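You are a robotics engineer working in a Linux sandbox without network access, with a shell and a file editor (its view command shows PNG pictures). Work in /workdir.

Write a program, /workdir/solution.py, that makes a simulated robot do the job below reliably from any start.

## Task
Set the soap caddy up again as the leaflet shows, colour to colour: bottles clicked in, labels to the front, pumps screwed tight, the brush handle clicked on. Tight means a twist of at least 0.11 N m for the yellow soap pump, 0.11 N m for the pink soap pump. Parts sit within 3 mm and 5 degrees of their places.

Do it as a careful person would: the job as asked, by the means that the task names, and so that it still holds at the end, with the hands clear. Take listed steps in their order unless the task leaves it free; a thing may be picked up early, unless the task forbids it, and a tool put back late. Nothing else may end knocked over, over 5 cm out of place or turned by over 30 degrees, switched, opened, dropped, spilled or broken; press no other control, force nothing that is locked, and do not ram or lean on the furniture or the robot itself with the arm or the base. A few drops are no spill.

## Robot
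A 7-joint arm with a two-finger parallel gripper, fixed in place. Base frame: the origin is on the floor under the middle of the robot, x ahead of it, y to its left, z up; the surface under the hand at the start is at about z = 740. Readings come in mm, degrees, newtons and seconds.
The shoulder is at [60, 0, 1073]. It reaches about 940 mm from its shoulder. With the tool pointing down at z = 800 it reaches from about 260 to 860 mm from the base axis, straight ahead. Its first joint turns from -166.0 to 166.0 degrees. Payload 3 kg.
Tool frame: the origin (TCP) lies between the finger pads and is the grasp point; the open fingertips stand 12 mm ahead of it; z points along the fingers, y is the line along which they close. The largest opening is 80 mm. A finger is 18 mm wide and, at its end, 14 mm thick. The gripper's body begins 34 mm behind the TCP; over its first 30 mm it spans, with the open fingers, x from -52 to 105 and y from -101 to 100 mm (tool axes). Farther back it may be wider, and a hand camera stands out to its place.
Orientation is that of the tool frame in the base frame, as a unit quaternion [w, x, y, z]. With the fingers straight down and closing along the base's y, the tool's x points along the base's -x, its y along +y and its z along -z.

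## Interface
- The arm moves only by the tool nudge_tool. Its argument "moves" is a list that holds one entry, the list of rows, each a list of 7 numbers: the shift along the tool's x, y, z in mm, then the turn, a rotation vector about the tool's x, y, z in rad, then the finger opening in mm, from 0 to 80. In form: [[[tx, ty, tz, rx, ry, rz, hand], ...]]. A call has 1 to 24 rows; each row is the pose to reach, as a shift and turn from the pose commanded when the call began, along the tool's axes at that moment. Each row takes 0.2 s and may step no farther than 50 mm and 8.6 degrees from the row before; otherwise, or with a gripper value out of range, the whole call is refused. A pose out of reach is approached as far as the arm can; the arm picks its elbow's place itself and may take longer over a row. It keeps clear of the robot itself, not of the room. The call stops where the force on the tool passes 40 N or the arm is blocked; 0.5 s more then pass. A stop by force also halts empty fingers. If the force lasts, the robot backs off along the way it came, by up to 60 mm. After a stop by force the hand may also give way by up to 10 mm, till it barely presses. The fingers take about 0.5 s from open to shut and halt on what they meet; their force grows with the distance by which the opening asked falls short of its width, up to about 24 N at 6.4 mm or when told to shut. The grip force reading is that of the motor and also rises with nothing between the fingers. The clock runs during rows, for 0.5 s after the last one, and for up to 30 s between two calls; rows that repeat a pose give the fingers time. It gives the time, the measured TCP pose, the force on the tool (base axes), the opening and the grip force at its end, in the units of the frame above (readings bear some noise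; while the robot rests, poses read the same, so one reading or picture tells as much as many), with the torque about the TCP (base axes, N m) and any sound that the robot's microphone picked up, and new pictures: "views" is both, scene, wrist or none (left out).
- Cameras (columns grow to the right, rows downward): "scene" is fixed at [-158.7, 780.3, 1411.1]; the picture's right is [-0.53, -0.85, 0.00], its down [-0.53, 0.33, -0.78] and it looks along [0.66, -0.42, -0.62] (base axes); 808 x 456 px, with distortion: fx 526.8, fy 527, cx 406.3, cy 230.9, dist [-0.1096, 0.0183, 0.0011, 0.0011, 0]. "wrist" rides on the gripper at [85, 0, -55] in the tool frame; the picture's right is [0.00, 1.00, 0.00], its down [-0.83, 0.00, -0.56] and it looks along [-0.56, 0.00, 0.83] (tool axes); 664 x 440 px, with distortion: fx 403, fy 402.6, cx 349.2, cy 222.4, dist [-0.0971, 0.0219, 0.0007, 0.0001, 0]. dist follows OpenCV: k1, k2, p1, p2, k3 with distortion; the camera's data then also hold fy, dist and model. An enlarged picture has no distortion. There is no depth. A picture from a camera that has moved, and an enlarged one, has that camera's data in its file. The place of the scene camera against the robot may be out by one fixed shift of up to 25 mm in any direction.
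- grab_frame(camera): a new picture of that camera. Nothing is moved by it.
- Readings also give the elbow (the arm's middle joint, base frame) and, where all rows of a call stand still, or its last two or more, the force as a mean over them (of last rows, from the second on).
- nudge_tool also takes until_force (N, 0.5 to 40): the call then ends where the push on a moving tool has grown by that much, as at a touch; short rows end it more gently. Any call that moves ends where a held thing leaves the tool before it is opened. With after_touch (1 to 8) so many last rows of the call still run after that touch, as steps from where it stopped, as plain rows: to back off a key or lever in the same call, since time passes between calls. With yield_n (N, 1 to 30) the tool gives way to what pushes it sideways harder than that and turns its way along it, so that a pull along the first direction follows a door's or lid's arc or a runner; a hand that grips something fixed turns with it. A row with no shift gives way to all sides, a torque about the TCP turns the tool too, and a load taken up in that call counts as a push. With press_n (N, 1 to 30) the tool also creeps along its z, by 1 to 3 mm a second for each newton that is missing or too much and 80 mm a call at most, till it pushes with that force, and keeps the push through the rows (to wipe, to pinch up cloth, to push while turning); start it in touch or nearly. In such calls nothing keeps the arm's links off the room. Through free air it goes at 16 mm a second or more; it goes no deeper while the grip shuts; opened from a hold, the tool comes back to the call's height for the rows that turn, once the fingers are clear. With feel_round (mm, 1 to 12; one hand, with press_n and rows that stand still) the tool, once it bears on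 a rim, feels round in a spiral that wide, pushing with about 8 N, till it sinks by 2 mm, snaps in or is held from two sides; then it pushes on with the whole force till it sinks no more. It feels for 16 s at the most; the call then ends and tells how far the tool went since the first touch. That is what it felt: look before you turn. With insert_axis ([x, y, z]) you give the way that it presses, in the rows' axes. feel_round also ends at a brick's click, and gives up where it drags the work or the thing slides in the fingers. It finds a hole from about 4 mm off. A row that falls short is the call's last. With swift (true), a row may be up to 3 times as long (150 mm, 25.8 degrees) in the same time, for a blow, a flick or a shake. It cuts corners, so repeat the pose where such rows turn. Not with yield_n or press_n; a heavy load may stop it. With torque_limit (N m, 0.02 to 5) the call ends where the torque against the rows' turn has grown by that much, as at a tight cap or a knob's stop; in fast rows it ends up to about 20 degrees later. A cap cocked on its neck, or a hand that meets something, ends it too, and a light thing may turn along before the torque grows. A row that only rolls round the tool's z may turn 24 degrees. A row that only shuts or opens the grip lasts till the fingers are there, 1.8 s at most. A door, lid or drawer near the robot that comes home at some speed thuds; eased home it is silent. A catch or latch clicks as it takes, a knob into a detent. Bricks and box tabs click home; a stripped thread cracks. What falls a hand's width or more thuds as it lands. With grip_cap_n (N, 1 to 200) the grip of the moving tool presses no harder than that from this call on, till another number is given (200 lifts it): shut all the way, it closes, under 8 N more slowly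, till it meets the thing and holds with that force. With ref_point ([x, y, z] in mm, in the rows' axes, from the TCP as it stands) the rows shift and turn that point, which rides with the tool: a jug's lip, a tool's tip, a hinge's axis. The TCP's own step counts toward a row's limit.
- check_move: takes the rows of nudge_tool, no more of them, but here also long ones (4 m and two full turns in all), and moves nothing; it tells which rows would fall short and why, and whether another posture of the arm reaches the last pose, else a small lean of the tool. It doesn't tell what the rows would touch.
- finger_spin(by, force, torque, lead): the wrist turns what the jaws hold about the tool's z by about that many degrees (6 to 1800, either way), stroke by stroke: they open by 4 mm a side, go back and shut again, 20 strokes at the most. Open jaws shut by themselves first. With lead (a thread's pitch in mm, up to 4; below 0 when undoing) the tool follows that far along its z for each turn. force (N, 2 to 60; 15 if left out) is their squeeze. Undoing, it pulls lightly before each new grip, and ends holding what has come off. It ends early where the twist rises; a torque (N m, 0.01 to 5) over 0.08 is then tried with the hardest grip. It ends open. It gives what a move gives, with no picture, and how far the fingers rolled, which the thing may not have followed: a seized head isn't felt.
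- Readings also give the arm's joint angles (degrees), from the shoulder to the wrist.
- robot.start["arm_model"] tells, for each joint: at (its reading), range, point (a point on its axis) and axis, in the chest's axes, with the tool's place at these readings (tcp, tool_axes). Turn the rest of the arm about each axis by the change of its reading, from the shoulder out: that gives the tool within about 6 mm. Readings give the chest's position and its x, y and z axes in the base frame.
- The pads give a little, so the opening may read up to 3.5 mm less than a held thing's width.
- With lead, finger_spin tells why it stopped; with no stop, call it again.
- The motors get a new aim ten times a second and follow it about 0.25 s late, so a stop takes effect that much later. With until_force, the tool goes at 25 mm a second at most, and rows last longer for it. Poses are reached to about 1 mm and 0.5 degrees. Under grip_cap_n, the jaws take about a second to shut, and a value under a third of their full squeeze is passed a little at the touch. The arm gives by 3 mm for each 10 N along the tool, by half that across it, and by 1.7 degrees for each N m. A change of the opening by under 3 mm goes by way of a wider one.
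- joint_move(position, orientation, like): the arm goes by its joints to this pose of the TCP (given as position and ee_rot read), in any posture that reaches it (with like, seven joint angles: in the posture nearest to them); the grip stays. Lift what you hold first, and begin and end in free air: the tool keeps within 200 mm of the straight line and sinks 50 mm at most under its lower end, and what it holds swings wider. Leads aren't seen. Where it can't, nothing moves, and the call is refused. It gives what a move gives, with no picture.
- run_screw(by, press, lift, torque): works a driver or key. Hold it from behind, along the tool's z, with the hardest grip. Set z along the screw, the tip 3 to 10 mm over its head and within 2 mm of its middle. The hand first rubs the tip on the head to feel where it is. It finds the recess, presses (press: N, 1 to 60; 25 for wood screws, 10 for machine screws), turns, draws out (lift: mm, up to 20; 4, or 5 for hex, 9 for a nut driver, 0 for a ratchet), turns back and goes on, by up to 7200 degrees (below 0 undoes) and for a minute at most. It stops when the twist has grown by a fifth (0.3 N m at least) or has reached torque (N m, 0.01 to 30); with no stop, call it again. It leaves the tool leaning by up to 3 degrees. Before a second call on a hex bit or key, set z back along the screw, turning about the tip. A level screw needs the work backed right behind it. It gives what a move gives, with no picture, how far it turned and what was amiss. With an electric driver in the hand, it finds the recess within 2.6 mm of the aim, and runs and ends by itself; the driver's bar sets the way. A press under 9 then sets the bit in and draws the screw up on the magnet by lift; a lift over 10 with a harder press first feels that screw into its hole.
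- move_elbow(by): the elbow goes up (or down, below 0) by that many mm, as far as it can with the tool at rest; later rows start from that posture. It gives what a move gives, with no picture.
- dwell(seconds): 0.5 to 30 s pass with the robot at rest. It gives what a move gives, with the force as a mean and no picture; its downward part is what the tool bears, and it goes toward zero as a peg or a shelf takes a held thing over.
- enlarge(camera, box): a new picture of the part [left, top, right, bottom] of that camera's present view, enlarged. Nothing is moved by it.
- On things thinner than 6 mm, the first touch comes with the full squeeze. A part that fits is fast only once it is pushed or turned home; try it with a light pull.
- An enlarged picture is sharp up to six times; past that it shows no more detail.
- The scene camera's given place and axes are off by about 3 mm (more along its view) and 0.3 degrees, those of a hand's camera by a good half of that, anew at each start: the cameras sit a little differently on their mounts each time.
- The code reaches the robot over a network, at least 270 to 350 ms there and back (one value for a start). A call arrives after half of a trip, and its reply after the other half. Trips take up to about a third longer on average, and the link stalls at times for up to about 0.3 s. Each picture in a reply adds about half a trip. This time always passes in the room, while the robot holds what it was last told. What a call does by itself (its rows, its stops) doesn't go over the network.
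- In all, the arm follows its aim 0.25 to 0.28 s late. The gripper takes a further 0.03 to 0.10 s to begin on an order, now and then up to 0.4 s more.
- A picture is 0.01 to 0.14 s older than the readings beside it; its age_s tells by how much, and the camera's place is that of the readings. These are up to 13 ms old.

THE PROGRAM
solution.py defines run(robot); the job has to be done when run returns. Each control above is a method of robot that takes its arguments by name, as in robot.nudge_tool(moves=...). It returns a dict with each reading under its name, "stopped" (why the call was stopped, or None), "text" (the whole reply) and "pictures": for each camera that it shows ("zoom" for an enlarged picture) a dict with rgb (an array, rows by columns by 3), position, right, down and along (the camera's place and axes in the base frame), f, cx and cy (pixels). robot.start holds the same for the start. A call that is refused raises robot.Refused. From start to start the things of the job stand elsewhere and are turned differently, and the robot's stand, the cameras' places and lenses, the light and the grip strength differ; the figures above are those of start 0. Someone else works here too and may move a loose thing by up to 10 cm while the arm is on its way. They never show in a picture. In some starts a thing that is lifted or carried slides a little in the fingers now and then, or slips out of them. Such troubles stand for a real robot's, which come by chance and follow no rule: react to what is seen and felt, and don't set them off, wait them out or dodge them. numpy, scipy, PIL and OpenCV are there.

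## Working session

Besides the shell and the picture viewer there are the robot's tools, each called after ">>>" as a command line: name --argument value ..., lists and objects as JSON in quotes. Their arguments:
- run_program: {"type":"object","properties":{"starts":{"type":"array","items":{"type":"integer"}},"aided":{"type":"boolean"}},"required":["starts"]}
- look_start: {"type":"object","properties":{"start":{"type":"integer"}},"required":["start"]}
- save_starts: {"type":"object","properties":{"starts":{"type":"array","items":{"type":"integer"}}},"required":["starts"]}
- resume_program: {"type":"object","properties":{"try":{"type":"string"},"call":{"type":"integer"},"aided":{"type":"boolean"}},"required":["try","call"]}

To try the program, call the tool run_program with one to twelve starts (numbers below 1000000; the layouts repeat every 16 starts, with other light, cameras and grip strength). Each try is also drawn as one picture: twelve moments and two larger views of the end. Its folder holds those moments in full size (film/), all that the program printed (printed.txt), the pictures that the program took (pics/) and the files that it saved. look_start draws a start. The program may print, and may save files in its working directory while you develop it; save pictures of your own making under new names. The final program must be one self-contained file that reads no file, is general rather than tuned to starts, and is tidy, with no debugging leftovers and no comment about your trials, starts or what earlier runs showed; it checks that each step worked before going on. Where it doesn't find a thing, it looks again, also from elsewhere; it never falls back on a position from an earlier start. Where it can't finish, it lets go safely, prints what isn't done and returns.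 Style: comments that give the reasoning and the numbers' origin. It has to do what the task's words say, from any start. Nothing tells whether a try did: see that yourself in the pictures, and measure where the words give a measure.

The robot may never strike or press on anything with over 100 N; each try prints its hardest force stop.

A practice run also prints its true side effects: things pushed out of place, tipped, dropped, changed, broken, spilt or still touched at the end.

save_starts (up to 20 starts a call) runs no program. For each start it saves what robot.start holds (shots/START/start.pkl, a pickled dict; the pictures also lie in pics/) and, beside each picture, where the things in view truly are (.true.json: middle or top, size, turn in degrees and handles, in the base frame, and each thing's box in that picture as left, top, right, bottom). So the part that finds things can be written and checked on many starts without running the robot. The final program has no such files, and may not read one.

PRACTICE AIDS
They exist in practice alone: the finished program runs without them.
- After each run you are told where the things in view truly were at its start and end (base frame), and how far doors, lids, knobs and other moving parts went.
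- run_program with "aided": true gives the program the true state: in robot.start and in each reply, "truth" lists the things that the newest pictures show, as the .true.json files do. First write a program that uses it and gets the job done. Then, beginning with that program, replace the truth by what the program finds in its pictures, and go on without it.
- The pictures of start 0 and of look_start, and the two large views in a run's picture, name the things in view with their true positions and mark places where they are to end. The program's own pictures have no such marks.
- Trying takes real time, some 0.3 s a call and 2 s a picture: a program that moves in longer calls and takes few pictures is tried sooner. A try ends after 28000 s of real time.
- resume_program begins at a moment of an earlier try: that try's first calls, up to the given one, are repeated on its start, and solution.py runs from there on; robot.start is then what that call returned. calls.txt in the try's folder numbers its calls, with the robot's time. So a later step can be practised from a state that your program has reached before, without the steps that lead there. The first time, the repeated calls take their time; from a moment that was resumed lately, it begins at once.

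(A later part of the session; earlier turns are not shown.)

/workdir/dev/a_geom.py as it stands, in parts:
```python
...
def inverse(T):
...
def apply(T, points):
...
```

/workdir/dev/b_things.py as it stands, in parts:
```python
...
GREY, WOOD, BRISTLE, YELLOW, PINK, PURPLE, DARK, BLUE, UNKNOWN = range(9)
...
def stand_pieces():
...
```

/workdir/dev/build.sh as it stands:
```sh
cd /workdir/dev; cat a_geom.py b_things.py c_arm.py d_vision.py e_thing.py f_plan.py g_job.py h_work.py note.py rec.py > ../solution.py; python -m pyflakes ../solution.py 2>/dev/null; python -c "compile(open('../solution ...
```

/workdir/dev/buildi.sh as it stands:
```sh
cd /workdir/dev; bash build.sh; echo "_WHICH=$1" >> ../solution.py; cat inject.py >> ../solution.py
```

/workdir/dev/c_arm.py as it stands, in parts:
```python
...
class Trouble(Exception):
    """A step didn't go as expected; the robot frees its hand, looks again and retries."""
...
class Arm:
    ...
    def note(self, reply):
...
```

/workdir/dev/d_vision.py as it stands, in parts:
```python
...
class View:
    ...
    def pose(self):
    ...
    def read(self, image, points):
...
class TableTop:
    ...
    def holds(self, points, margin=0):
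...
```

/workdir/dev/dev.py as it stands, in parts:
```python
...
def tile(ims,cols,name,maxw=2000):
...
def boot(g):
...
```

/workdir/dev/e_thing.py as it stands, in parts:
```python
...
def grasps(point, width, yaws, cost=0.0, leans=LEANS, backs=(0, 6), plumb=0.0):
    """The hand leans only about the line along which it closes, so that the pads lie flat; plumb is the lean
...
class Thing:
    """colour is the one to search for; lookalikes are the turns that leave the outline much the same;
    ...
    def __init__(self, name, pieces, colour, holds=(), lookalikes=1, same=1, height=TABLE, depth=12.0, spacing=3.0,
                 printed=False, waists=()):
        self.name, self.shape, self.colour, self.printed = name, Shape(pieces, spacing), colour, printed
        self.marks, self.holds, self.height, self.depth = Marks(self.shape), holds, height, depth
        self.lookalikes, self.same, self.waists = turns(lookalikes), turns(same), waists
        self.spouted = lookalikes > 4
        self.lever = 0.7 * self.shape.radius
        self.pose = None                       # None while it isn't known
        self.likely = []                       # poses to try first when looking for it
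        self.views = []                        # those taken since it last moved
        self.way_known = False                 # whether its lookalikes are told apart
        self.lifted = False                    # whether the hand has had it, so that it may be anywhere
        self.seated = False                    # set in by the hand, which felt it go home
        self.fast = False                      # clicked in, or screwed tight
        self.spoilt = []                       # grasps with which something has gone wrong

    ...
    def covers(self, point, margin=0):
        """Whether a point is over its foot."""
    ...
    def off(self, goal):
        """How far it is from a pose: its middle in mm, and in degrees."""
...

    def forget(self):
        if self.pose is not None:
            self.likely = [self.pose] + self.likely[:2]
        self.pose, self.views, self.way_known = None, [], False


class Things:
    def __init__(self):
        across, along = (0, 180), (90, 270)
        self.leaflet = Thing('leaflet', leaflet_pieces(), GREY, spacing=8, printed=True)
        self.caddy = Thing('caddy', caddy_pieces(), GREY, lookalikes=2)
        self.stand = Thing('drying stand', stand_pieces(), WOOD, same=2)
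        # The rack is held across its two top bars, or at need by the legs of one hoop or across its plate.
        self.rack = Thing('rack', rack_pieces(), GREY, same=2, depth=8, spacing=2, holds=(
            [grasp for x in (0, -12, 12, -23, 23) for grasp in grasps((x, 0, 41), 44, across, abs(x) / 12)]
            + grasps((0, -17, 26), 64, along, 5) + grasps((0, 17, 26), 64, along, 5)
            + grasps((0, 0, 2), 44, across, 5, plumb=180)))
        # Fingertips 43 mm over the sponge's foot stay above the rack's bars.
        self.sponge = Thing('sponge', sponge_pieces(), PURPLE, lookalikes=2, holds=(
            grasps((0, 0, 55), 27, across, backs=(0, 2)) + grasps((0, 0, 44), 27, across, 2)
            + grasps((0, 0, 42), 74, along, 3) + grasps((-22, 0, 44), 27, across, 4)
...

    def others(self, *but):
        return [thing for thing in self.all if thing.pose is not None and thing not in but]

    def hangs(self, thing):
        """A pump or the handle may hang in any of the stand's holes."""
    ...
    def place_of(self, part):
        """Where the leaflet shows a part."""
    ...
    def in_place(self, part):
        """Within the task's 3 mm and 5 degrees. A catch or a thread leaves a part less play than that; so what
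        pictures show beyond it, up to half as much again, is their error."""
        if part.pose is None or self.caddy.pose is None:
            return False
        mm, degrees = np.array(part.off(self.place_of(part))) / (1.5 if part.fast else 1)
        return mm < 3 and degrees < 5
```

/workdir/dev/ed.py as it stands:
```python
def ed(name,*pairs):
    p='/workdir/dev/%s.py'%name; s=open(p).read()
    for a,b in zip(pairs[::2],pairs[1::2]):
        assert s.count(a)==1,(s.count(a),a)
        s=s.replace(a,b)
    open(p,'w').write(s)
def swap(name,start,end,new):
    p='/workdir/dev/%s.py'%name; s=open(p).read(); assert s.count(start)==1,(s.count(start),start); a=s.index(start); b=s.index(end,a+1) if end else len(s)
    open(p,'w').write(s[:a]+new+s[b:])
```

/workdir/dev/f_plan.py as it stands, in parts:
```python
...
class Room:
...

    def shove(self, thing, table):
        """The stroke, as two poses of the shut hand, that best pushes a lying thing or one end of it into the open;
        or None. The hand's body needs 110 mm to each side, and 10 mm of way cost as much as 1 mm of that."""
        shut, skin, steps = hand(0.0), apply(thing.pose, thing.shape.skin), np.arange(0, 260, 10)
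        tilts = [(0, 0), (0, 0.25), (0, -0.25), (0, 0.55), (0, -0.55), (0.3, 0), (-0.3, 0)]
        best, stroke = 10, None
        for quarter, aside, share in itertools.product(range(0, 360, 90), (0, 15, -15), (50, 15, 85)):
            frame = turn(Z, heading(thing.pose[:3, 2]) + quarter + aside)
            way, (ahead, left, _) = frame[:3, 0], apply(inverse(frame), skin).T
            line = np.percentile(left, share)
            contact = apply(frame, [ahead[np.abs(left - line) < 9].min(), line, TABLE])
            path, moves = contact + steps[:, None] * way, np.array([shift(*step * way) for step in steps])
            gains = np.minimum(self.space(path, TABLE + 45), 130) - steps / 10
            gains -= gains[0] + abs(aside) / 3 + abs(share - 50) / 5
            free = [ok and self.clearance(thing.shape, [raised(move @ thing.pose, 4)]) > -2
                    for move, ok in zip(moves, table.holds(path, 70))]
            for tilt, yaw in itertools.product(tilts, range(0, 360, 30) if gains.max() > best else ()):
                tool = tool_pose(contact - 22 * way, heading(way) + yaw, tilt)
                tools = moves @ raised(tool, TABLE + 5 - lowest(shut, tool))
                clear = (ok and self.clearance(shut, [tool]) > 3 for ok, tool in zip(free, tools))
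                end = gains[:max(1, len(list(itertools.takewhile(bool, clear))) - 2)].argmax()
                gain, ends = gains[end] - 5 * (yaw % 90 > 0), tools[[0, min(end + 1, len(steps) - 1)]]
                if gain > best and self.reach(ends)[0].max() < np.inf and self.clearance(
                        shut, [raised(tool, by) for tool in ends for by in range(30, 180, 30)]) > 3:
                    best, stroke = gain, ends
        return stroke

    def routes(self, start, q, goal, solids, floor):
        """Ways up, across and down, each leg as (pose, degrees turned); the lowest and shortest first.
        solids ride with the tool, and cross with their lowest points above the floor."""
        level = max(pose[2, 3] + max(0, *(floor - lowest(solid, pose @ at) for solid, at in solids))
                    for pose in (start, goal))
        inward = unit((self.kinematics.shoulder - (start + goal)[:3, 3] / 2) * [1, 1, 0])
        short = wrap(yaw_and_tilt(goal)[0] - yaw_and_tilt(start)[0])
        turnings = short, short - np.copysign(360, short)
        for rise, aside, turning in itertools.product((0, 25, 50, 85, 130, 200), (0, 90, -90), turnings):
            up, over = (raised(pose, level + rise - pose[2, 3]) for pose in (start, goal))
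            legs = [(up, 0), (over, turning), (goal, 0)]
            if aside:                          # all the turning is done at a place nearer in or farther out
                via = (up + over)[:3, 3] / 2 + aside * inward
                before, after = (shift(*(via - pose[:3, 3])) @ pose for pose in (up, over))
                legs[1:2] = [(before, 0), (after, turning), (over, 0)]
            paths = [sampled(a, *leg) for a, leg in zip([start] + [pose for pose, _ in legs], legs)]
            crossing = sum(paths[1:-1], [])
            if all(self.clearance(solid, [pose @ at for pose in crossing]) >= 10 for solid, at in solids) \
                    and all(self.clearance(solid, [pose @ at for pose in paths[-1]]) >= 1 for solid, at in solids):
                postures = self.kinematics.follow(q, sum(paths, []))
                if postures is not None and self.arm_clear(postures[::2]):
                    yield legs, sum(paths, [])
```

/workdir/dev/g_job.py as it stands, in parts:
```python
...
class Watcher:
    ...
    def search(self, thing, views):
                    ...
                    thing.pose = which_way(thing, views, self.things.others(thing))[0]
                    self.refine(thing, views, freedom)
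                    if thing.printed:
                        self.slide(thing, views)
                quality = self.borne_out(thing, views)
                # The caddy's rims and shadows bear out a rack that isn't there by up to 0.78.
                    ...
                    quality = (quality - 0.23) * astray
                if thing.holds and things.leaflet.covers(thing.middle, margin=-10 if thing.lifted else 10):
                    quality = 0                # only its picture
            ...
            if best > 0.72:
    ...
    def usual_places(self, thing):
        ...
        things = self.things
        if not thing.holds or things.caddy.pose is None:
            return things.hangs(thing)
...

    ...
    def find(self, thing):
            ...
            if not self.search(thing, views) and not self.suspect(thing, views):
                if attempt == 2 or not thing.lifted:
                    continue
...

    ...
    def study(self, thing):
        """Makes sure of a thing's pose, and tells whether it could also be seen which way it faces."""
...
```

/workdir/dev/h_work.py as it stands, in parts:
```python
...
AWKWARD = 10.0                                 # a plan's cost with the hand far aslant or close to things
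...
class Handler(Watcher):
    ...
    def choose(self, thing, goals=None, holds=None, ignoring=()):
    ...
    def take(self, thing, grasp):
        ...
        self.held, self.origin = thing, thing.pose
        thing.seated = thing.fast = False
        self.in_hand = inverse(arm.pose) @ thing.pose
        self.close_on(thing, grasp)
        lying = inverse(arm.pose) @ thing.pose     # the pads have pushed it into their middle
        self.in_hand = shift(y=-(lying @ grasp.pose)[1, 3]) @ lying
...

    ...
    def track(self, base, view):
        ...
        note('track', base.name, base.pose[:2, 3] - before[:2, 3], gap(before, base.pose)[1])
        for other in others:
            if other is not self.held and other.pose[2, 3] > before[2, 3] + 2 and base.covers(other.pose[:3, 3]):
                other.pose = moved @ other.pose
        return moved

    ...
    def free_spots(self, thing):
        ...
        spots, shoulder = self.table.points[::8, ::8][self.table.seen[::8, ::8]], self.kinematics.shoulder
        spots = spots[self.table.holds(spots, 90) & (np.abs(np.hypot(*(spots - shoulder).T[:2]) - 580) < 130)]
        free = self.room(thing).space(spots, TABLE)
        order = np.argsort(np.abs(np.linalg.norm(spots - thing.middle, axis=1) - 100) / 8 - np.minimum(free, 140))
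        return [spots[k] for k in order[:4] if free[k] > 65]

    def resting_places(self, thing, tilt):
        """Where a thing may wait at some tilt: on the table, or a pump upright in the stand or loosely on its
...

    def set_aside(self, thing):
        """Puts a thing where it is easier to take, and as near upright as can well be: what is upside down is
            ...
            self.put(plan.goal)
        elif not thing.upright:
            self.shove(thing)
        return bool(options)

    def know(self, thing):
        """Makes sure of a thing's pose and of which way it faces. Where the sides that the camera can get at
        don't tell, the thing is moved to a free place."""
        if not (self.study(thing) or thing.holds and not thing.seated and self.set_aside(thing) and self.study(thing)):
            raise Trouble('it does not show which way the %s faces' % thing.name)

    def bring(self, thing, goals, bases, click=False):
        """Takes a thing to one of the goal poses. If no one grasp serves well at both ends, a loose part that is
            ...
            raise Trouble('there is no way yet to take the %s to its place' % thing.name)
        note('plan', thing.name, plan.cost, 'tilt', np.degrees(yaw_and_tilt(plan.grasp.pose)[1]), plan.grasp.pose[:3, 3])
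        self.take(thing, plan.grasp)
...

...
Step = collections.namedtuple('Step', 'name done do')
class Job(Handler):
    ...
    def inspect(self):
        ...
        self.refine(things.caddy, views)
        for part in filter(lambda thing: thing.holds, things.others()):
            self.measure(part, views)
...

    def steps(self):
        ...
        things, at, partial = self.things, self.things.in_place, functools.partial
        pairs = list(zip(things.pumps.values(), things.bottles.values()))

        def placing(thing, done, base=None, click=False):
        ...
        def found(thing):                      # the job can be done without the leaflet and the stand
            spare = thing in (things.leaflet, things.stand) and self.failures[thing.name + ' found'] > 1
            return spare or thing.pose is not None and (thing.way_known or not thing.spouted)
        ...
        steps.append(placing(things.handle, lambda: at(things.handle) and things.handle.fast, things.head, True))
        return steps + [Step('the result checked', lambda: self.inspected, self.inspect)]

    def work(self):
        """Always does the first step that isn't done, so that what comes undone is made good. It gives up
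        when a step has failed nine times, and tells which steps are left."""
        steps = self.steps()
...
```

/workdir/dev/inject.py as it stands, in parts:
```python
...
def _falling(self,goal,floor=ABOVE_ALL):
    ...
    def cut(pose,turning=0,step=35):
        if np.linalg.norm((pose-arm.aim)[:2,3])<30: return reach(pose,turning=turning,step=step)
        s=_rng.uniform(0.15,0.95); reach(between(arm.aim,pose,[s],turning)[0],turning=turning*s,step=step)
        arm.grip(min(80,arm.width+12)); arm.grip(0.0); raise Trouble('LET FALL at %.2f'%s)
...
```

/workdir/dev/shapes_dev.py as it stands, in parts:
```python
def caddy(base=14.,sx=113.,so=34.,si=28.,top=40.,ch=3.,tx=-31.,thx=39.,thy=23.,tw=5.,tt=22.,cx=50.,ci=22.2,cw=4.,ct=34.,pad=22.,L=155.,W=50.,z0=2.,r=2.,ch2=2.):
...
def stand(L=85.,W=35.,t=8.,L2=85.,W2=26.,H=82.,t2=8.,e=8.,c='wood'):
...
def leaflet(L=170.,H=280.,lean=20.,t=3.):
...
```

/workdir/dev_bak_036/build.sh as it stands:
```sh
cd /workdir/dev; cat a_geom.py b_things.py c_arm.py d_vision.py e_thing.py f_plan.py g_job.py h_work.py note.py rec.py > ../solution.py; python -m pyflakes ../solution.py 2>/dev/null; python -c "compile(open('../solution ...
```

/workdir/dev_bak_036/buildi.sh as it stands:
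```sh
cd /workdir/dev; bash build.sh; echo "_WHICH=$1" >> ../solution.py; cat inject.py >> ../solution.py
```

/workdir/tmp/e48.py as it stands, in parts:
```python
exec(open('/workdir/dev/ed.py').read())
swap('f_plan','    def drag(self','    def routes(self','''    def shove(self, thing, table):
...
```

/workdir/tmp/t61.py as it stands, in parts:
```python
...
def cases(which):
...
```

```bash
cd /workdir; export OMP_NUM_THREADS=1 OPENBLAS_NUM_THREADS=1
cat > tmp/t62.py <<'EOF'
exec(open('/workdir/tmp/t61.py').read())
which=sys.argv[1]; n=collections.Counter(); ims=[]
for s,J,t in cases(which):
    T=J.things; n['stuck']+=1
    if J.choose(t,ignoring=[T.stand]+([T.handle] if which=='p' else [])): n['stand']+=1; continue
    far=not J.choose(t,ignoring=T.all); n['far']+=far
    if far: continue
    im=np.full((220,220,3),255,np.uint8); c=t.middle; U=lambda p:((p-c)[...,:2]*[1,-1]*0.55+110).astype(int)
    for th in J.things.others():
        p=apply(th.pose,th.shape.cloud); p=p[np.argsort(p[:,2])]
        for (u,v),z in zip(U(p),p[:,2]): cv2.circle(im,(int(u),int(v)),0,(0,0,255) if th is t else (int(max(0,220-(z-740)*1.6)),)*3,-1)
    ims.append(im)
_print(which,n); tile(ims,7,'b_%s.png'%which)
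EOF
python tmp/t62.py h >tmp/o1.txt & python tmp/t62.py p > tmp/o2.txt; wait; cat tmp/o1.txt tmp/o2.txt; python -c "
import cv2,numpy as np
a,b=cv2.imread('tmp/b_h.png'),cv2.imread('tmp/b_p.png'); cv2.imwrite('tmp/a.png',np.vstack([a,b]))"
grep -h -E "slipped|not in the fingers" runs/03[0-7]*/printed.txt | sort | uniq -c
```

```text
h Counter({'stuck': 54, 'stand': 40, 'far': 3})
p Counter({'stuck': 37, 'stand': 35, 'far': 0})
      4 brush head in place: the thing slipped out of the fingers
      2 pink bottle clicked in place: the thing slipped out of the fingers
      1 pink pump on its bottle: the thing slipped out of the fingers
      2 rack in place: the thing slipped out of the fingers
      5 yellow bottle clicked in place: the thing slipped out of the fingers
```

View /workdir/tmp/a.png

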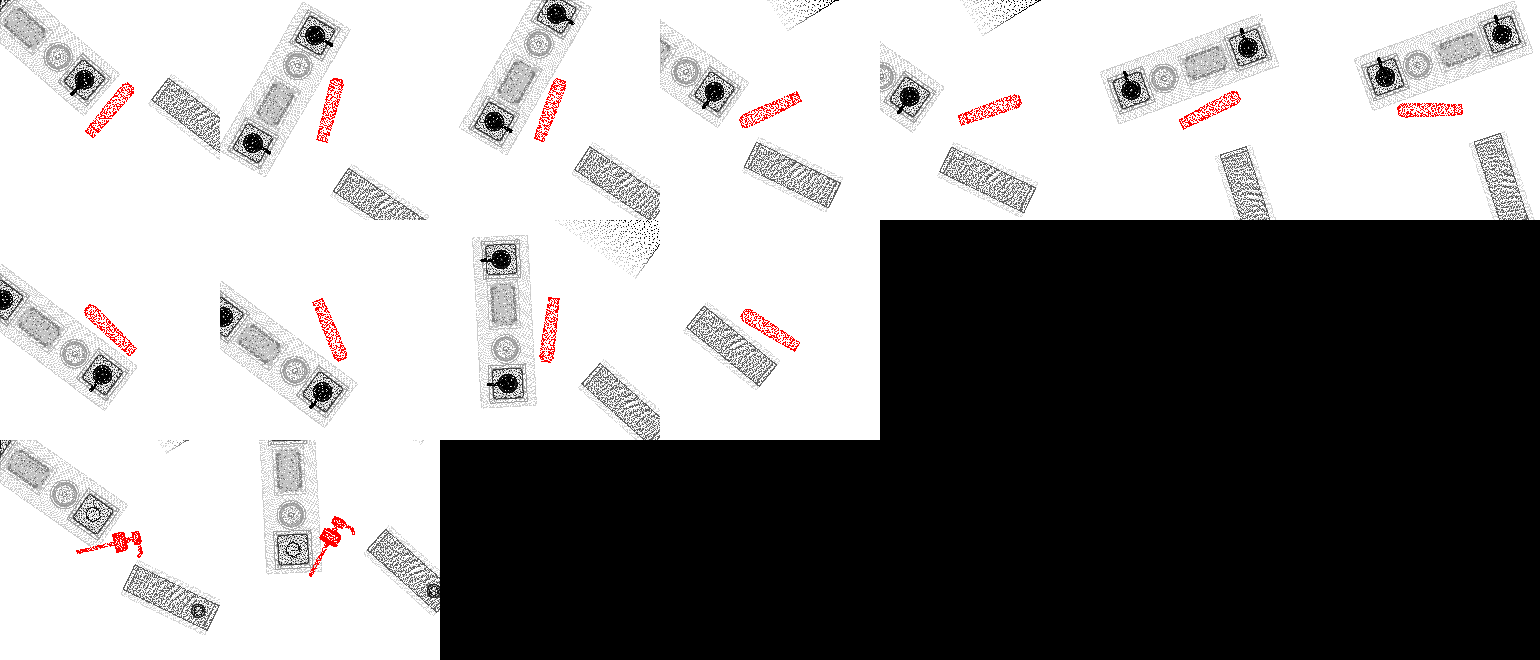

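```bash
cd /workdir; export OMP_NUM_THREADS=1 OPENBLAS_NUM_THREADS=1
cp -r dev dev_bak_038
cat > tmp/e49.py <<'EOF'
exec(open('/workdir/dev/ed.py').read())
swap('f_plan','    def shove(self','    def routes(self','')
swap('h_work','    def shove(self','    def set_aside(self','')
ed('h_work','''        elif not thing.upright:
            self.shove(thing)
''','',
'''thing.holds and not thing.seated and self.set_aside(thing) and self.study(thing)):''',
'''thing in self.things.loose() and self.set_aside(thing) and self.study(thing)):''',
'''filter(lambda thing: thing.holds, things.others()):''','''things.parts:''',
'''        lying = inverse(arm.pose) @ thing.pose ''','''        for rider in self.things.riders(thing):
            rider.forget()
        lying = inverse(arm.pose) @ thing.pose ''')
swap('h_work','    def bring(self','        note(\'plan\'','''    def make_room(self, thing, movable, goals=None, cost=np.inf):
        """Sets aside the first of some things without which a thing could be taken at less than a cost."""
        for other in movable:
            plan = self.choose(thing, goals, ignoring=[other, *self.things.riders(other)])
            if plan and plan.cost < cost and self.set_aside(other):
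                return True
        return False

    def bring(self, thing, goals, bases=(), click=False):
        """Takes a thing to one of the goal poses. If no one grasp serves well at both ends, a loose part that is
        in the way is moved first, or the thing itself is set down and taken anew. For a thing that has fallen
        right beside it, even the stand is moved."""
        things = self.things
        self.know(thing)
        plan = self.choose(thing, goals)
        cost, loose = plan.cost if plan else np.inf, things.loose(thing, *bases)
        if cost > AWKWARD:
            if self.make_room(thing, loose, goals, cost - AWKWARD / 2) \\
                    or not (plan and thing.upright) and self.set_aside(thing):
                plan = self.choose(thing, goals)
            elif not plan and not thing.upright:
                self.make_room(thing, loose + things.others(thing, things.leaflet, things.caddy, *things.parts))
        if not plan:
            raise Trouble('there is no way yet to take the %s to its place' % thing.name)
''')
ed('h_work','''        thing.seated = thing.fast = False
''','''        thing.seated = thing.fast = False
        if not thing.lifted:
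            thing.home = thing.pose
''',
'''        spots = spots[self.table.holds(spots, 90) & (np.abs(np.hypot(*(spots - shoulder).T[:2]) - 580) < 130)]
''','''        size = max(50, thing.shape.radius - 10)
        spots = spots[self.table.holds(spots, size + 40) & (np.abs(np.hypot(*(spots - shoulder).T[:2]) - 580) < 130)]
''',
'''        order = np.argsort(np.abs(np.linalg.norm(spots - thing.middle, axis=1) - 100) / 8 - np.minimum(free, 140))
        return [spots[k] for k in order[:4] if free[k] > 65]
''','''        far = np.abs(np.linalg.norm(spots - thing.middle, axis=1) - 100)
        return [spots[k] for k in np.argsort(far / 8 - np.minimum(free, 2.8 * size))[:4] if free[k] > size + 15]
''',
'''        return steps + [Step('the result checked', lambda: self.inspected, self.inspect)]
''','''        return steps + [
            Step(stand.name + ' back in its place', lambda: stand.home is None or stand.near(stand.home, 25, 12),
                 lambda: self.bring(stand, stand.home @ stand.same)),
            Step('the result checked', lambda: self.inspected, self.inspect)]
''',
'''        pairs = list(zip(things.pumps.values(), things.bottles.values()))
''','''        pairs, stand = list(zip(things.pumps.values(), things.bottles.values())), things.stand
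''','(things.leaflet, things.stand) and self','(things.leaflet, stand) and self')
ed('e_thing','''        self.stand = Thing('drying stand', stand_pieces(), WOOD, same=2)
''','''        self.stand = Thing('drying stand', stand_pieces(), WOOD, same=2, holds=[
            grasp for x in (0, -14, 14, -28, 28) for grasp in grasps((x, 0, 77), 50, across, abs(x) / 7)])
''',
'''        self.spoilt = [] ''','''        self.home = None                       # where the hand first took it from
        self.spoilt = [] ''',
'''    def forget(self):''','''    def near(self, goal, mm, degrees):
        return self.pose is not None and (np.array(self.off(goal)) < (mm, degrees)).all()

    def forget(self):''',
'''        if part.pose is None or self.caddy.pose is None:
            return False
        mm, degrees = np.array(part.off(self.place_of(part))) / (1.5 if part.fast else 1)
        return mm < 3 and degrees < 5
''','''        return self.caddy.pose is not None and part.near(self.place_of(part), *((4.5, 7.5) if part.fast else (3, 5)))
''',
'''
    def others(self, *but):
        return [thing for thing in self.all if thing.pose is not None and thing not in but]
''','''        self.parts = [thing for thing in self.all if thing not in (self.leaflet, self.caddy, self.stand)]

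    def others(self, *but):
        return [thing for thing in self.all if thing.pose is not None and thing not in but]

    def loose(self, *but):
        """The parts that haven't been set in."""
        return [thing for thing in self.others(*but) if thing in self.parts and not thing.seated]

    def riders(self, base):
        """What stands or hangs in a thing."""
        return [thing for thing in self.others(base) if base.upright and base.covers(thing.middle)
                and thing.pose[2, 3] > base.pose[2, 3] + 2]
''')
ed('h_work','''        for other in others:
            if other is not self.held and other.pose[2, 3] > before[2, 3] + 2 and base.covers(other.pose[:3, 3]):
                other.pose = moved @ other.pose
''','''        for rider in things.riders(base):
            if rider is not self.held:
                rider.pose = moved @ rider.pose
''')
ed('g_job','if not thing.holds or things.caddy.pose is None:','if thing not in things.parts or things.caddy.pose is None:',
'if thing.holds and things.leaflet.covers','if thing in things.parts and things.leaflet.covers',
'if attempt == 2 or not thing.lifted:','if attempt == 2 or not thing.lifted or thing not in self.things.parts:')
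EOF
python tmp/e49.py; bash dev/build.sh; grep -n "\.holds" dev/[a-h]_*.py
cat > tmp/t63.py <<'EOF'
exec(open('/workdir/tmp/t61.py').read())
which=sys.argv[1]; n=collections.Counter(); out=[]
for s,J,t in cases(which):
    T=J.things; n['stuck']+=1; st=T.stand; rid=T.riders(st)
    if not J.choose(t,ignoring=[st,*rid]): continue
    n['would']+=1
    if not J.choose(st): n['nograsp']+=1; out.append('%d:G'%s); continue
    goals=J.resting_places(st,0)
    if not goals: n['nospot']+=1; out.append('%d:S'%s); continue
    p=J.choose(st,goals)
    if not p: n['noplan']+=1; out.append('%d:P'%s); continue
    M=p.goal@inverse(st.pose)
    for r in [st]+rid: r.pose=M@r.pose
    ok=bool(J.choose(t)); n['ok']+=ok; out.append('%d:%.0f%s'%(s,p.cost,'' if ok else '!'))
_print(which,n,' '.join(out))
EOF
python tmp/t63.py h >tmp/o1.txt & python tmp/t63.py p > tmp/o2.txt; wait; cat tmp/o1.txt tmp/o2.txt; python - <<'EOF'
exec(open('/workdir/dev/dev.py').read()); boot(globals())
_print([(t.name,round(t.shape.radius)) for t in Things().all])
EOF
```

```text
dev/d_vision.py:115:            outside = (~table.holds(self.at_height(grid, TABLE))).astype(np.uint8)
dev/d_vision.py:207:        return poses if self.table is None else poses[self.table.holds(poses[:, :3, 3])]
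dev/e_thing.py:34:        self.marks, self.holds, self.height, self.depth = Marks(self.shape), holds, height, depth
dev/e_thing.py:63:        return self.holds + [
dev/g_job.py:121:                if len(poses) and (height or thing.holds):
dev/h_work.py:171:        spots = spots[self.table.holds(spots, size + 40) & (np.abs(np.hypot(*(spots - shoulder).T[:2]) - 580) < 130)]
h Counter({'stuck': 54, 'would': 40, 'ok': 40}) 0:0 0:0 0:0 0:0 1:0 1:0 1:0 2:0 2:0 2:0 3:0 4:0 4:0 4:0 4:0 7:0 7:0 7:0 7:0 8:0 8:0 9:2 9:2 10:0 10:0 11:0 11:0 11:0 11:0 12:0 12:0 12:0 12:0 12:0 13:0 13:0 14:0 14:0 15:1 15:1
p Counter({'stuck': 37, 'would': 35, 'ok': 35}) 1:1 2:1 2:1 2:1 2:1 3:1 4:1 4:1 7:1 8:1 8:1 8:1 8:1 8:1 9:2 9:2 9:2 9:2 9:2 10:1 11:1 11:1 11:1 11:1 12:1 12:1 12:1 13:1 14:1 14:1 14:1 14:1 14:1 15:1 15:1
[('leaflet', 266), ('caddy', 163), ('yellow bottle', 64), ('pink bottle', 64), ('sponge', 47), ('drying stand', 100), ('yellow pump', 61), ('pink pump', 61), ('brush handle', 59), ('brush head', 31), ('rack', 48)]
```

```bash
cd /workdir; sed -i "s/s=_rng.uniform(0.15,0.95)/s=_rng.uniform(*((0.2,0.5) if 'early' in _WHICH else (0.15,0.95)))/" dev/inject.py; bash dev/buildi.sh "['pink pump','brush handle','early']"
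```

```text
(no output)
```

>>> run_program --starts '[64,66,67,69,71,76]' --aided true

```text
start 64: the program ran to its end; ended at 1568 s after 715 calls; force stops 0; side effects: none; picture: runs/038_start64/film.png
truly, at the start (base frame, mm): soap caddy middle [565.0, 379.0, 760.0], turned -144.0 degrees; sponge rack middle [469.0, 534.0, 763.0], turned 162.0 degrees; scouring sponge middle [546.0, 200.0, 768.0], turned -149.0 degrees; brush head middle [332.0, 747.0, 763.0], turned -2.0 degrees; dish soap bottle middle [336.0, 571.0, 796.0], turned 39.0 degrees; yellow soap pump middle [734.0, 341.0, 811.0], turned -70.0 degrees; hand soap bottle middle [405.0, 610.0, 796.0], turned 44.0 degrees; pink soap pump middle [752.0, 289.0, 811.0], turned -70.0 degrees; brush handle middle [781.0, 241.0, 806.0], turned -70.0 degrees; drying stand middle [762.0, 293.0, 781.0], turned -70.0 degrees
truly, at the end (base frame, mm): soap caddy middle [565.0, 378.0, 760.0], turned -144.0 degrees; sponge rack middle [591.0, 397.0, 777.0], turned -144.0 degrees; scouring sponge middle [590.0, 397.0, 786.0], turned -145.0 degrees; brush head middle [524.0, 348.0, 777.0], turned -47.0 degrees; dish soap bottle middle [656.0, 444.0, 810.0], turned -144.0 degrees; yellow soap pump middle [651.0, 452.0, 841.0], turned -145.0 degrees; hand soap bottle middle [473.0, 312.0, 810.0], turned -143.0 degrees; pink soap pump middle [467.0, 321.0, 841.0], turned -146.0 degrees; brush handle middle [524.0, 348.0, 848.0], turned 57.0 degrees; drying stand middle [762.0, 293.0, 781.0], turned -70.0 degrees
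yellow bottle clicked in place: moved: caddy
pink pump on its bottle: LET FALL at 0.41
pink pump on its bottle: there is no way yet to take the pink pump to its place
pink pump on its bottle: the pink pump has shifted
pink pump on its bottle: the pink pump has shifted
pink pump on its bottle: moved: caddy
caddy found: it does not show which way the caddy faces
pink pump on its bottle: moved: caddy
caddy found: it does not show which way the caddy faces
pink pump on its bottle: moved: caddy
caddy found: it does not show which way the caddy faces
brush handle clicked in place: LET FALL at 0.39
The caddy is set up.
calls 715 cpu 314

start 66: the program ran to its end; ended at 1431 s after 654 calls; force stops 0; side effects: none; picture: runs/038_start66/film.png
truly, at the start (base frame, mm): soap caddy middle [494.0, 249.0, 760.0], turned 32.0 degrees; sponge rack middle [299.0, 453.0, 763.0], turned 139.0 degrees; scouring sponge middle [656.0, 50.0, 768.0], turned 59.0 degrees; brush head middle [487.0, 425.0, 763.0], turned 10.0 degrees; dish soap bottle middle [276.0, 627.0, 796.0], turned -70.0 degrees; yellow soap pump middle [713.0, 225.0, 811.0], turned -69.0 degrees; hand soap bottle middle [383.0, 371.0, 796.0], turned -11.0 degrees; pink soap pump middle [733.0, 173.0, 811.0], turned -69.0 degrees; brush handle middle [762.0, 126.0, 806.0], turned -69.0 degrees
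truly, at the end (base frame, mm): soap caddy middle [491.0, 248.0, 760.0], turned 32.0 degrees; sponge rack middle [466.0, 230.0, 777.0], turned -148.0 degrees; scouring sponge middle [466.0, 229.0, 786.0], turned 32.0 degrees; brush head middle [535.0, 274.0, 777.0], turned 4.0 degrees; dish soap bottle middle [396.0, 187.0, 810.0], turned 32.0 degrees; yellow soap pump middle [401.0, 178.0, 841.0], turned 30.0 degrees; hand soap bottle middle [587.0, 308.0, 810.0], turned 32.0 degrees; pink soap pump middle [592.0, 299.0, 841.0], turned 28.0 degrees; brush handle middle [535.0, 274.0, 848.0], turned 69.0 degrees; drying stand middle [742.0, 177.0, 781.0], turned -69.0 degrees
rack in place: moved: rack
yellow bottle clicked in place: the thing slipped out of the fingers
yellow bottle clicked in place: the yellow bottle has shifted
pink pump on its bottle: LET FALL at 0.39
pink bottle still clicked in: moved: pink pump
brush handle clicked in place: LET FALL at 0.25
brush handle clicked in place: the brush handle has shifted
brush handle clicked in place: the brush handle has shifted
The caddy is set up.
calls 654 cpu 210

start 67: the program ran to its end; ended at 1330 s after 498 calls; force stops 0; side effects: none; picture: runs/038_start67/film.png
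truly, at the start (base frame, mm): soap caddy middle [414.0, 318.0, 760.0], turned 30.0 degrees; sponge rack middle [292.0, 698.0, 763.0], turned 146.0 degrees; scouring sponge middle [541.0, 111.0, 768.0], turned 138.0 degrees; brush head middle [293.0, 418.0, 763.0], turned -149.0 degrees; dish soap bottle middle [212.0, 619.0, 796.0], turned -135.0 degrees; yellow soap pump middle [661.0, 239.0, 811.0], turned -51.0 degrees; hand soap bottle middle [249.0, 494.0, 796.0], turned -10.0 degrees; pink soap pump middle [695.0, 196.0, 811.0], turned -51.0 degrees; brush handle middle [738.0, 160.0, 806.0], turned -51.0 degrees; drying stand middle [703.0, 203.0, 781.0], turned -51.0 degrees
truly, at the end (base frame, mm): soap caddy middle [413.0, 317.0, 760.0], turned 31.0 degrees; sponge rack middle [387.0, 302.0, 777.0], turned -150.0 degrees; scouring sponge middle [386.0, 300.0, 786.0], turned 30.0 degrees; brush head middle [457.0, 344.0, 777.0], turned -106.0 degrees; dish soap bottle middle [316.0, 260.0, 811.0], turned 29.0 degrees; yellow soap pump middle [320.0, 251.0, 842.0], turned 27.0 degrees; hand soap bottle middle [511.0, 375.0, 810.0], turned 30.0 degrees; pink soap pump middle [740.0, -22.0, 772.0], turned 25.0 degrees; brush handle middle [738.0, 160.0, 806.0], turned -51.0 degrees; drying stand middle [703.0, 203.0, 781.0], turned -51.0 degrees
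pink pump on its bottle: LET FALL at 0.47
pink pump on its bottle: there is no way yet to take the pink pump to its place
pink pump on its bottle: there is no way yet to take the pink pump to its place
pink pump on its bottle: there is no way yet to take the pink pump to its place
pink pump on its bottle: there is no way yet to take the pink pump to its place
pink pump on its bottle: the pink pump is not where it was
pink pump on its bottle: the pink pump has shifted
pink pump on its bottle: the pink pump has shifted
pink pump on its bottle: the pink pump has shifted
Not done: pink pump on its bottle, pink pump tight, pink pump facing the front, yellow bottle still clicked in, pink bottle still clicked in, brush handle clicked in place, the result checked
calls 498 cpu 672

start 69: the program ran to its end; ended at 1823 s after 811 calls; force stops 0; side effects: none; picture: runs/038_start69/film.png
truly, at the start (base frame, mm): soap caddy middle [379.0, 319.0, 760.0], turned -152.0 degrees; sponge rack middle [133.0, 377.0, 763.0], turned -42.0 degrees; scouring sponge middle [567.0, -29.0, 768.0], turned 3.0 degrees; brush head middle [259.0, 424.0, 763.0], turned -50.0 degrees; dish soap bottle middle [168.0, 455.0, 796.0], turned -84.0 degrees; yellow soap pump middle [539.0, 186.0, 811.0], turned -31.0 degrees; hand soap bottle middle [341.0, 538.0, 796.0], turned -96.0 degrees; pink soap pump middle [586.0, 157.0, 811.0], turned -31.0 degrees; brush handle middle [639.0, 138.0, 806.0], turned -31.0 degrees; leaflet middle [652.0, 538.0, 873.0], turned -46.0 degrees
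truly, at the end (base frame, mm): soap caddy middle [379.0, 318.0, 760.0], turned -153.0 degrees; sponge rack middle [407.0, 333.0, 777.0], turned 27.0 degrees; scouring sponge middle [403.0, 332.0, 786.0], turned -153.0 degrees; brush head middle [335.0, 294.0, 777.0], turned -57.0 degrees; dish soap bottle middle [479.0, 370.0, 810.0], turned -153.0 degrees; yellow soap pump middle [474.0, 379.0, 841.0], turned -152.0 degrees; hand soap bottle middle [278.0, 266.0, 810.0], turned -153.0 degrees; pink soap pump middle [274.0, 275.0, 841.0], turned -153.0 degrees; brush handle middle [335.0, 294.0, 848.0], turned 8.0 degrees; leaflet middle [652.0, 538.0, 873.0], turned -46.0 degrees; drying stand middle [592.0, 166.0, 781.0], turned -31.0 degrees
sponge in place: the thing slipped out of the fingers
sponge in place: the thing slipped out of the fingers
yellow pump tight: the yellow pump does not follow its thread
yellow pump facing the front: the spout is 7 degrees off
pink pump on its bottle: LET FALL at 0.44
pink bottle still clicked in: moved: pink pump
brush handle clicked in place: LET FALL at 0.31
The caddy is set up.
calls 811 cpu 176

start 71: the program ran to its end; ended at 1191 s after 448 calls; force stops 0; side effects: none; picture: runs/038_start71/film.png
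truly, at the start (base frame, mm): soap caddy middle [530.0, 301.0, 760.0], turned -26.0 degrees; sponge rack middle [501.0, 105.0, 763.0], turned -28.0 degrees; scouring sponge middle [846.0, 161.0, 768.0], turned -171.0 degrees; brush head middle [364.0, 602.0, 763.0], turned 0.0 degrees; dish soap bottle middle [286.0, 427.0, 796.0], turned -6.0 degrees; yellow soap pump middle [573.0, 134.0, 772.0], turned 84.0 degrees; hand soap bottle middle [401.0, 480.0, 796.0], turned 79.0 degrees; pink soap pump middle [733.0, 20.0, 811.0], turned -26.0 degrees; brush handle middle [787.0, 5.0, 806.0], turned -26.0 degrees; leaflet middle [710.0, 525.0, 873.0], turned -43.0 degrees; drying stand middle [737.0, 29.0, 781.0], turned -26.0 degrees
truly, at the end (base frame, mm): soap caddy middle [530.0, 301.0, 760.0], turned -26.0 degrees; scouring sponge middle [501.0, 315.0, 786.0], turned -26.0 degrees; brush head middle [575.0, 278.0, 777.0], turned -33.0 degrees; dish soap bottle middle [428.0, 351.0, 810.0], turned -28.0 degrees; yellow soap pump middle [424.0, 342.0, 841.0], turned -27.0 degrees; hand soap bottle middle [631.0, 251.0, 810.0], turned -26.0 degrees; pink soap pump middle [702.0, -97.0, 799.0], turned 52.0 degrees; brush handle middle [786.0, 6.0, 806.0], turned -26.0 degrees; drying stand middle [737.0, 29.0, 781.0], turned -26.0 degrees
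brush head in place: moved: brush head
pink pump on its bottle: moved: brush handle
pink pump on its bottle: LET FALL at 0.31
pink pump on its bottle: the pink pump has shifted
pink pump on its bottle: the pink pump has shifted
pink pump on its bottle: the pink pump has shifted
pink pump on its bottle: the pink pump has shifted
pink pump on its bottle: the pink pump has shifted
pink pump on its bottle: there is no way yet to take the pink pump to its place
pink pump on its bottle: the pink pump has shifted
Not done: pink pump on its bottle, pink pump tight, pink pump facing the front, yellow bottle still clicked in, pink bottle still clicked in, brush handle clicked in place, the result checked
calls 448 cpu 701

start 76: the program ran to its end; ended at 2233 s after 1002 calls; force stops 0; side effects: ss stand tipped; picture: runs/038_start76/film.png
truly, at the start (base frame, mm): soap caddy middle [556.0, 387.0, 760.0], turned -87.0 degrees; sponge rack middle [288.0, 603.0, 763.0], turned 130.0 degrees; scouring sponge middle [459.0, 211.0, 768.0], turned -76.0 degrees; brush head middle [235.0, 478.0, 763.0], turned 141.0 degrees; dish soap bottle middle [390.0, 778.0, 796.0], turned -171.0 degrees; yellow soap pump middle [729.0, 265.0, 811.0], turned -42.0 degrees; hand soap bottle middle [409.0, 541.0, 796.0], turned -51.0 degrees; pink soap pump middle [770.0, 228.0, 811.0], turned -42.0 degrees; brush handle middle [818.0, 199.0, 806.0], turned -42.0 degrees
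truly, at the end (base frame, mm): soap caddy middle [557.0, 387.0, 760.0], turned -86.0 degrees; sponge rack middle [555.0, 418.0, 777.0], turned 94.0 degrees; scouring sponge middle [556.0, 418.0, 786.0], turned -86.0 degrees; brush head middle [560.0, 336.0, 777.0], turned 112.0 degrees; dish soap bottle middle [550.0, 499.0, 810.0], turned -87.0 degrees; yellow soap pump middle [540.0, 499.0, 841.0], turned -87.0 degrees; hand soap bottle middle [564.0, 274.0, 810.0], turned -86.0 degrees; pink soap pump middle [554.0, 273.0, 841.0], turned -86.0 degrees; brush handle middle [977.0, 250.0, 759.0], turned 2.0 degrees; drying stand middle [911.0, 303.0, 770.0], turned 9.0 degrees
rack in place: moved: rack
yellow pump facing the front: the spout is -8 degrees off
yellow pump facing the front: the spout is 7 degrees off
pink pump on its bottle: LET FALL at 0.31
pink pump on its bottle: the pink pump does not go into its place
pink pump on its bottle: moved: drying stand
pink pump facing the front: moved: brush handle
pink pump facing the front: the spout is 5 degrees off
brush handle clicked in place: LET FALL at 0.39
brush handle found: there is no place from which to look at the brush handle
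brush handle clicked in place: there is no way yet to take the brush handle to its place
brush handle clicked in place: there is no way yet to take the brush handle to its place
brush handle clicked in place: there is no way yet to take the brush handle to its place
brush handle clicked in place: there is no way yet to take the brush handle to its place
brush handle clicked in place: there is no way yet to take the brush handle to its place
brush handle clicked in place: there is no way yet to take the brush handle to its place
brush handle clicked in place: there is no way yet to take the brush handle to its place
brush handle clicked in place: there is no way yet to take the brush handle to its place
Not done: brush handle clicked in place, the result checked
calls 1002 cpu 233
```

```bash
cd /workdir; for s in 67 71; do echo == $s; sed -n '/LET FALL/,$p' runs/038_start$s/notes.txt | cut -c1-170 | head -48; done
```

```text
== 67
[300] PRINT pink pump on its bottle: LET FALL at 0.47
[302] done pink pump on its bottle False
[312] way pink pump 0.56
[312] done pink pump found True
[312] aside pink pump [5.68] [532.43, 65.67, 760.02] 100.81 34
[325] first 0.72
[325] in hand pink pump 0.72 [-0.23, 1.15, 1.06, -0.01, 0.11, 0.06]
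[330] first 0.66
[330] in hand pink pump 0.66 [1.4, -0.79, -0.36, 0.03, 0.12, -0.09]
[335] PRINT pink pump on its bottle: there is no way yet to take the pink pump to its place
[338] done pink pump on its bottle False
[338] aside pink pump [11.22, 1.09] [491.64, 144.49, 759.89] 100.19 34
[352] first 0.73
[352] in hand pink pump 0.73 [-1.16, -0.02, 0.97, -0.01, 0.3, -0.04]
[357] first 0.69
[357] in hand pink pump 0.69 [-0.09, 0.33, 0.27, -0.01, 0.27, 0.0]
[362] PRINT pink pump on its bottle: there is no way yet to take the pink pump to its place
[365] done pink pump on its bottle False
[365] aside pink pump [16.89, 2.6] [572.96, 26.31, 760.01] 100.79 34
[378] first 0.60
[378] in hand pink pump 0.60 [0.12, 0.83, 0.1, -0.0, 0.06, -0.01]
[383] first 0.62
[383] in hand pink pump 0.62 [0.75, -0.15, -0.07, -0.01, -0.21, -0.04]
[388] PRINT pink pump on its bottle: there is no way yet to take the pink pump to its place
[391] done pink pump on its bottle False
[391] aside pink pump [11.28, 2.59] [693.53, -13.06, 759.92] 100.36 34
[404] first 0.71
[404] in hand pink pump 0.71 [0.08, 0.19, 0.59, -0.05, 0.37, -0.28]
[409] first 0.68
[409] in hand pink pump 0.68 [-0.39, 0.37, -0.03, -0.01, -0.04, -0.01]
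[414] PRINT pink pump on its bottle: there is no way yet to take the pink pump to its place
[417] done pink pump on its bottle False
[417] aside pink pump [4.0] [653.8, -52.8, 759.99] 100.73 6
[428] first 0.34
[428] in hand pink pump 0.34 [0.0, -0.0, 0.0, -0.0, -0.0, -0.0]
[433] first 0.24
[433] in hand pink pump 0.24 [-0.0, 0.0, 0.0, 0.0, 0.0, -0.0]
[438] PRINT pink pump on its bottle: the pink pump is not where it was
[441] done pink pump on its bottle False
[450] way pink pump 0.03
[454] way pink pump 0.86
[454] done pink pump found True
[454] aside pink pump [11.73, 4.05] [733.04, -13.24, 759.79] 100.09 6
[466] first 0.68
[466] in hand pink pump 0.68 [1.59, 0.32, 0.01, 0.03, -0.29, 0.09]
[471] first 0.67
[471] in hand pink pump 0.67 [0.36, 0.29, 0.1, 0.03, 0.04, 0.11]
[476] plan pink pump 14.88 tilt [0.0, 70.55] [-1.99, -7.28, 43.66]
== 71
[364] PRINT pink pump on its bottle: LET FALL at 0.31
[366] done pink pump on its bottle False
[376] way pink pump 1.83
[376] done pink pump found True
[376] aside pink pump [6.43] [749.74, 177.62, 787.95] 178.68 6
[384] PRINT pink pump on its bottle: the pink pump has shifted
[387] done pink pump on its bottle False
[387] aside pink pump [6.43] [749.72, 177.56, 787.91] 179.01 6
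[392] PRINT pink pump on its bottle: the pink pump has shifted
[393] done pink pump on its bottle False
[393] aside pink pump [6.56] [749.77, 177.73, 788.0] 178.13 6
[398] PRINT pink pump on its bottle: the pink pump has shifted
[399] done pink pump on its bottle False
[399] aside pink pump [7.07] [749.8, 177.86, 788.06] 177.39 6
[406] PRINT pink pump on its bottle: the pink pump has shifted
[407] done pink pump on its bottle False
[407] aside pink pump [7.36] [749.95, 178.4, 788.24] 174.50 6
[414] PRINT pink pump on its bottle: the pink pump has shifted
[415] done pink pump on its bottle False
[415] aside pink pump [6.41] [707.87, -106.21, 787.86] 179.46 6
[426] first 0.64
[426] in hand pink pump 0.64 [0.23, 1.62, 0.52, -0.15, -0.41, -0.05]
[433] first 0.57
[433] in hand pink pump 0.57 [0.63, 0.3, 0.19, -0.01, -0.39, 0.0]
[438] PRINT pink pump on its bottle: there is no way yet to take the pink pump to its place
[441] done pink pump on its bottle False
[441] aside pink pump [20.4, 4.99] [707.95, -106.1, 787.94] 178.75 34
[446] PRINT pink pump on its bottle: the pink pump has shifted
[447] done pink pump on its bottle False
[448] PRINT Not done: pink pump on its bottle, pink pump tight, pink pump facing the front, yellow bottle still clicked in, pink bottle still clicked in, brush handle cli
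```

```bash
cd /workdir; for s in 76; do echo == $s; sed -n '/yellow pump on its bottle/,$p' runs/038_start$s/notes.txt | grep -v -E "track|first|\] way|done" | cut -c1-150 | head -90; done
```

```text
== 76
[245] stroke 255.00 255.02 False [-0.7, 0.2, 0.1] [-0.01, -0.05, 0.02] ['pop']
[248] thread 255.02 200.56 -170.48 -86.02
[254] stroke 180.00 435.28 False [0.1, -1.1, -0.6] [-0.02, 0.0, -0.03] ['pop']
[257] thread 435.28 360.98 9.27 -87.12
[263] stroke 180.00 615.53 False [0.8, -1.2, 1.6] [-0.04, -0.03, 0.0] ['pop']
[266] thread 615.53 406.96 -170.99 -87.74
[273] stroke 180.00 795.38 False [-0.5, -0.3, 0.1] [-0.04, 0.07, 0.02] ['pop']
[276] thread 795.38 590.64 9.17 -87.34
[283] stroke 126.62 902.72 True [-0.2, -0.4, -0.1] [-0.03, 0.0, 0.04] ['pop']
[284] tighten [0.23]
[287] thread 902.72 697.35 -98.18 -87.56
[295] tight -7.46 892.00
[302] tight -7.94 892.00
[302] PRINT yellow pump facing the front: the spout is -8 degrees off
[311] stroke -270.00 632.96 False [0.0, -0.6, 0.8] [-0.04, 0.0, 0.01] ['pop']
[314] thread 632.96 424.58 174.80 -86.64
[321] stroke -180.00 453.22 False [0.4, 1.4, 0.2] [0.04, 0.03, 0.0] ['pop']
[324] thread 453.22 295.30 -5.46 -86.32
[331] stroke -180.00 272.96 False [-0.7, 2.0, -0.8] [0.2, 0.19, 0.01] ['pop']
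[334] thread 272.96 157.95 174.80 -86.51
[342] stroke -180.00 92.45 False [-0.8, 2.2, -0.7] [0.24, 0.13, -0.01] ['pop']
[345] thread 92.45 -48.09 -4.69 -86.06
[352] stroke -112.45 -20.12 False [-0.6, 0.3, 0.6] [0.03, -0.01, -0.01] ['pop']
[355] thread -20.12 -106.30 107.88 -85.68
[355] plan yellow pump 0.13 tilt [0.0, 0.0] [0.0, 0.0, 17.0]
[364] in hand yellow pump 0.90 [-0.18, 0.33, -1.02, 0.01, -0.16, 0.0]
[367] in hand yellow pump 0.91 [-0.06, 0.07, 0.61, 0.06, -0.06, 0.04]
[370] seat yellow pump high 0.23 [0.08, 0.2] [0.7, -0.9, 4.6] []
[370] seat yellow pump high 0.23 [0.08, 0.2] [0.7, -0.9, 4.6] []
[380] stroke 270.00 270.24 False [-0.6, -0.2, 2.5] [0.12, -0.11, -0.03] []
[383] thread 270.24 236.57 -176.56 -84.90
[390] stroke 165.00 435.26 False [-1.9, -2.0, 2.7] [-0.07, -0.07, -0.01] []
[393] thread 435.26 364.12 18.42 -86.84
[399] stroke 180.00 615.41 False [-0.9, 0.8, -0.1] [-0.03, 0.01, -0.03] []
[402] thread 615.41 510.95 -161.73 -88.22
[409] stroke 180.00 795.41 False [-2.6, -0.8, -0.2] [-0.19, 0.15, 0.01] []
[412] thread 795.41 707.58 18.27 -87.71
[419] stroke 134.53 896.74 True [-0.9, 0.1, 0.4] [-0.05, -0.03, 0.0] []
[422] tighten [0.13, 0.17, 0.18]
[425] thread 896.74 747.87 -83.06 -88.27
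[433] tight 6.42 899.94
[441] tight 6.57 899.94
[441] PRINT yellow pump facing the front: the spout is 7 degrees off
[450] stroke -255.00 641.27 False [-2.3, 0.1, 1.7] [0.07, 0.25, -0.02] []
[453] thread 641.27 490.08 173.70 -87.58
[460] stroke -180.00 461.42 False [0.1, 0.6, -1.1] [0.08, 0.06, -0.01] []
[463] thread 461.42 309.56 -6.46 -87.15
[470] stroke -180.00 281.27 False [-2.4, 1.7, 0.0] [0.21, 0.2, -0.01] []
[473] thread 281.27 136.55 173.70 -87.18
[481] stroke -180.00 101.11 False [-2.2, 0.2, -1.3] [0.07, 0.24, 0.0] []
[484] thread 101.11 1.01 -6.15 -87.20
[491] stroke -121.11 -20.28 False [0.2, 0.5, -0.3] [0.04, 0.04, -0.04] []
[494] thread -20.28 7.09 115.25 -85.45
[494] plan yellow pump 0.15 tilt [0.0, 0.0] [0.0, 0.0, 17.0]
[505] in hand yellow pump 0.78 [-0.03, -0.37, 0.05, 0.15, -0.79, -0.0]
[508] in hand yellow pump 0.85 [-0.04, -0.25, -0.36, 0.12, -0.12, 0.0]
[511] seat yellow pump high 0.21 [-0.27, 0.1] [0.9, 0.5, 3.4] ['pop']
[511] seat yellow pump high 0.21 [-0.27, 0.1] [0.9, 0.5, 3.4] ['pop']
[522] stroke 255.00 254.95 False [-1.4, 2.0, 2.2] [0.05, 0.02, 0.04] ['pop']
[525] thread 254.95 180.03 -164.11 -85.61
[531] stroke 180.00 434.95 False [0.3, -0.3, 0.0] [-0.04, -0.01, -0.04] ['pop']
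[534] thread 434.95 374.73 15.89 -86.99
[541] stroke 180.00 614.95 False [-0.6, 0.2, -0.6] [-0.02, 0.03, -0.02] ['pop']
[544] thread 614.95 579.11 -164.11 -88.09
[551] stroke 180.00 794.84 False [-1.8, 0.7, 3.0] [0.02, 0.02, 0.01] ['pop']
[554] thread 794.84 681.36 16.00 -86.90
[561] stroke 131.90 898.42 True [-1.1, -0.1, -0.7] [-0.01, 0.03, 0.01] ['pop']
[565] tighten [0.09, 0.15, 0.18, 0.19]
[568] thread 898.42 786.40 -87.58 -87.87
[576] tight -0.08 896.74
[576] plan pink pump 1.87 tilt [0.0, 0.0] [0.0, 0.0, 17.0]
[588] in hand pink pump 0.83 [0.63, -0.12, 0.21, 0.11, -0.96, -0.03]
[593] PRINT pink pump on its bottle: LET FALL at 0.31
[605] plan pink pump 8.59 tilt [-0.0, -74.44] [-5.59, -5.31, 11.15]
[618] in hand pink pump 0.26 [0.0, 0.0, -0.0, -0.0, 0.0, 0.0]
[622] in hand pink pump 0.78 [-0.52, 0.01, -1.17, -0.03, -1.73, 0.11]
[625] seat pink pump high 30.55 [1.25, -0.12] [0.7, 0.2, 1.6] []
[627] in hand pink pump 0.77 [0.31, -0.33, 0.87, -0.02, -0.31, 0.01]
[627] seat pink pump high 30.01 [0.97, 0.68] [0.7, 0.2, 1.6] []
[628] seat pink pump high 15.55 [-1.96, -0.08] [-0.8, -0.7, -0.2] ['pop']
[631] in hand pink pump 0.87 [0.16, 0.08, -0.18, -0.01, -0.22, 0.05]
[634] seat pink pump high 26.91 [0.2, -1.06] [0.1, -0.6, 1.6] []
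[636] in hand pink pump 0.81 [0.17, -0.14, -0.14, 0.0, -0.16, -0.02]
[636] seat pink pump high 26.83 [0.42, -1.08] [0.1, -0.6, 1.6] []
[637] seat pink pump high 6.91 [-3.96, -1.17] [-1.9, -0.2, 0.8] []
[640] in hand pink pump 0.87 [-0.33, 0.23, 0.49, -0.04, -0.12, 0.13]
[643] seat pink pump high 26.56 [0.14, -0.63] [0.5, -0.3, 1.1] []
[645] in hand pink pump 0.77 [-0.0, -0.09, -0.55, -0.01, -0.38, 0.0]
[645] seat pink pump high 26.81 [0.51, -0.9] [0.5, -0.3, 1.1] []
[646] seat pink pump high 14.21 [-1.4, -0.49] [-1.7, -0.3, 2.3] []
```

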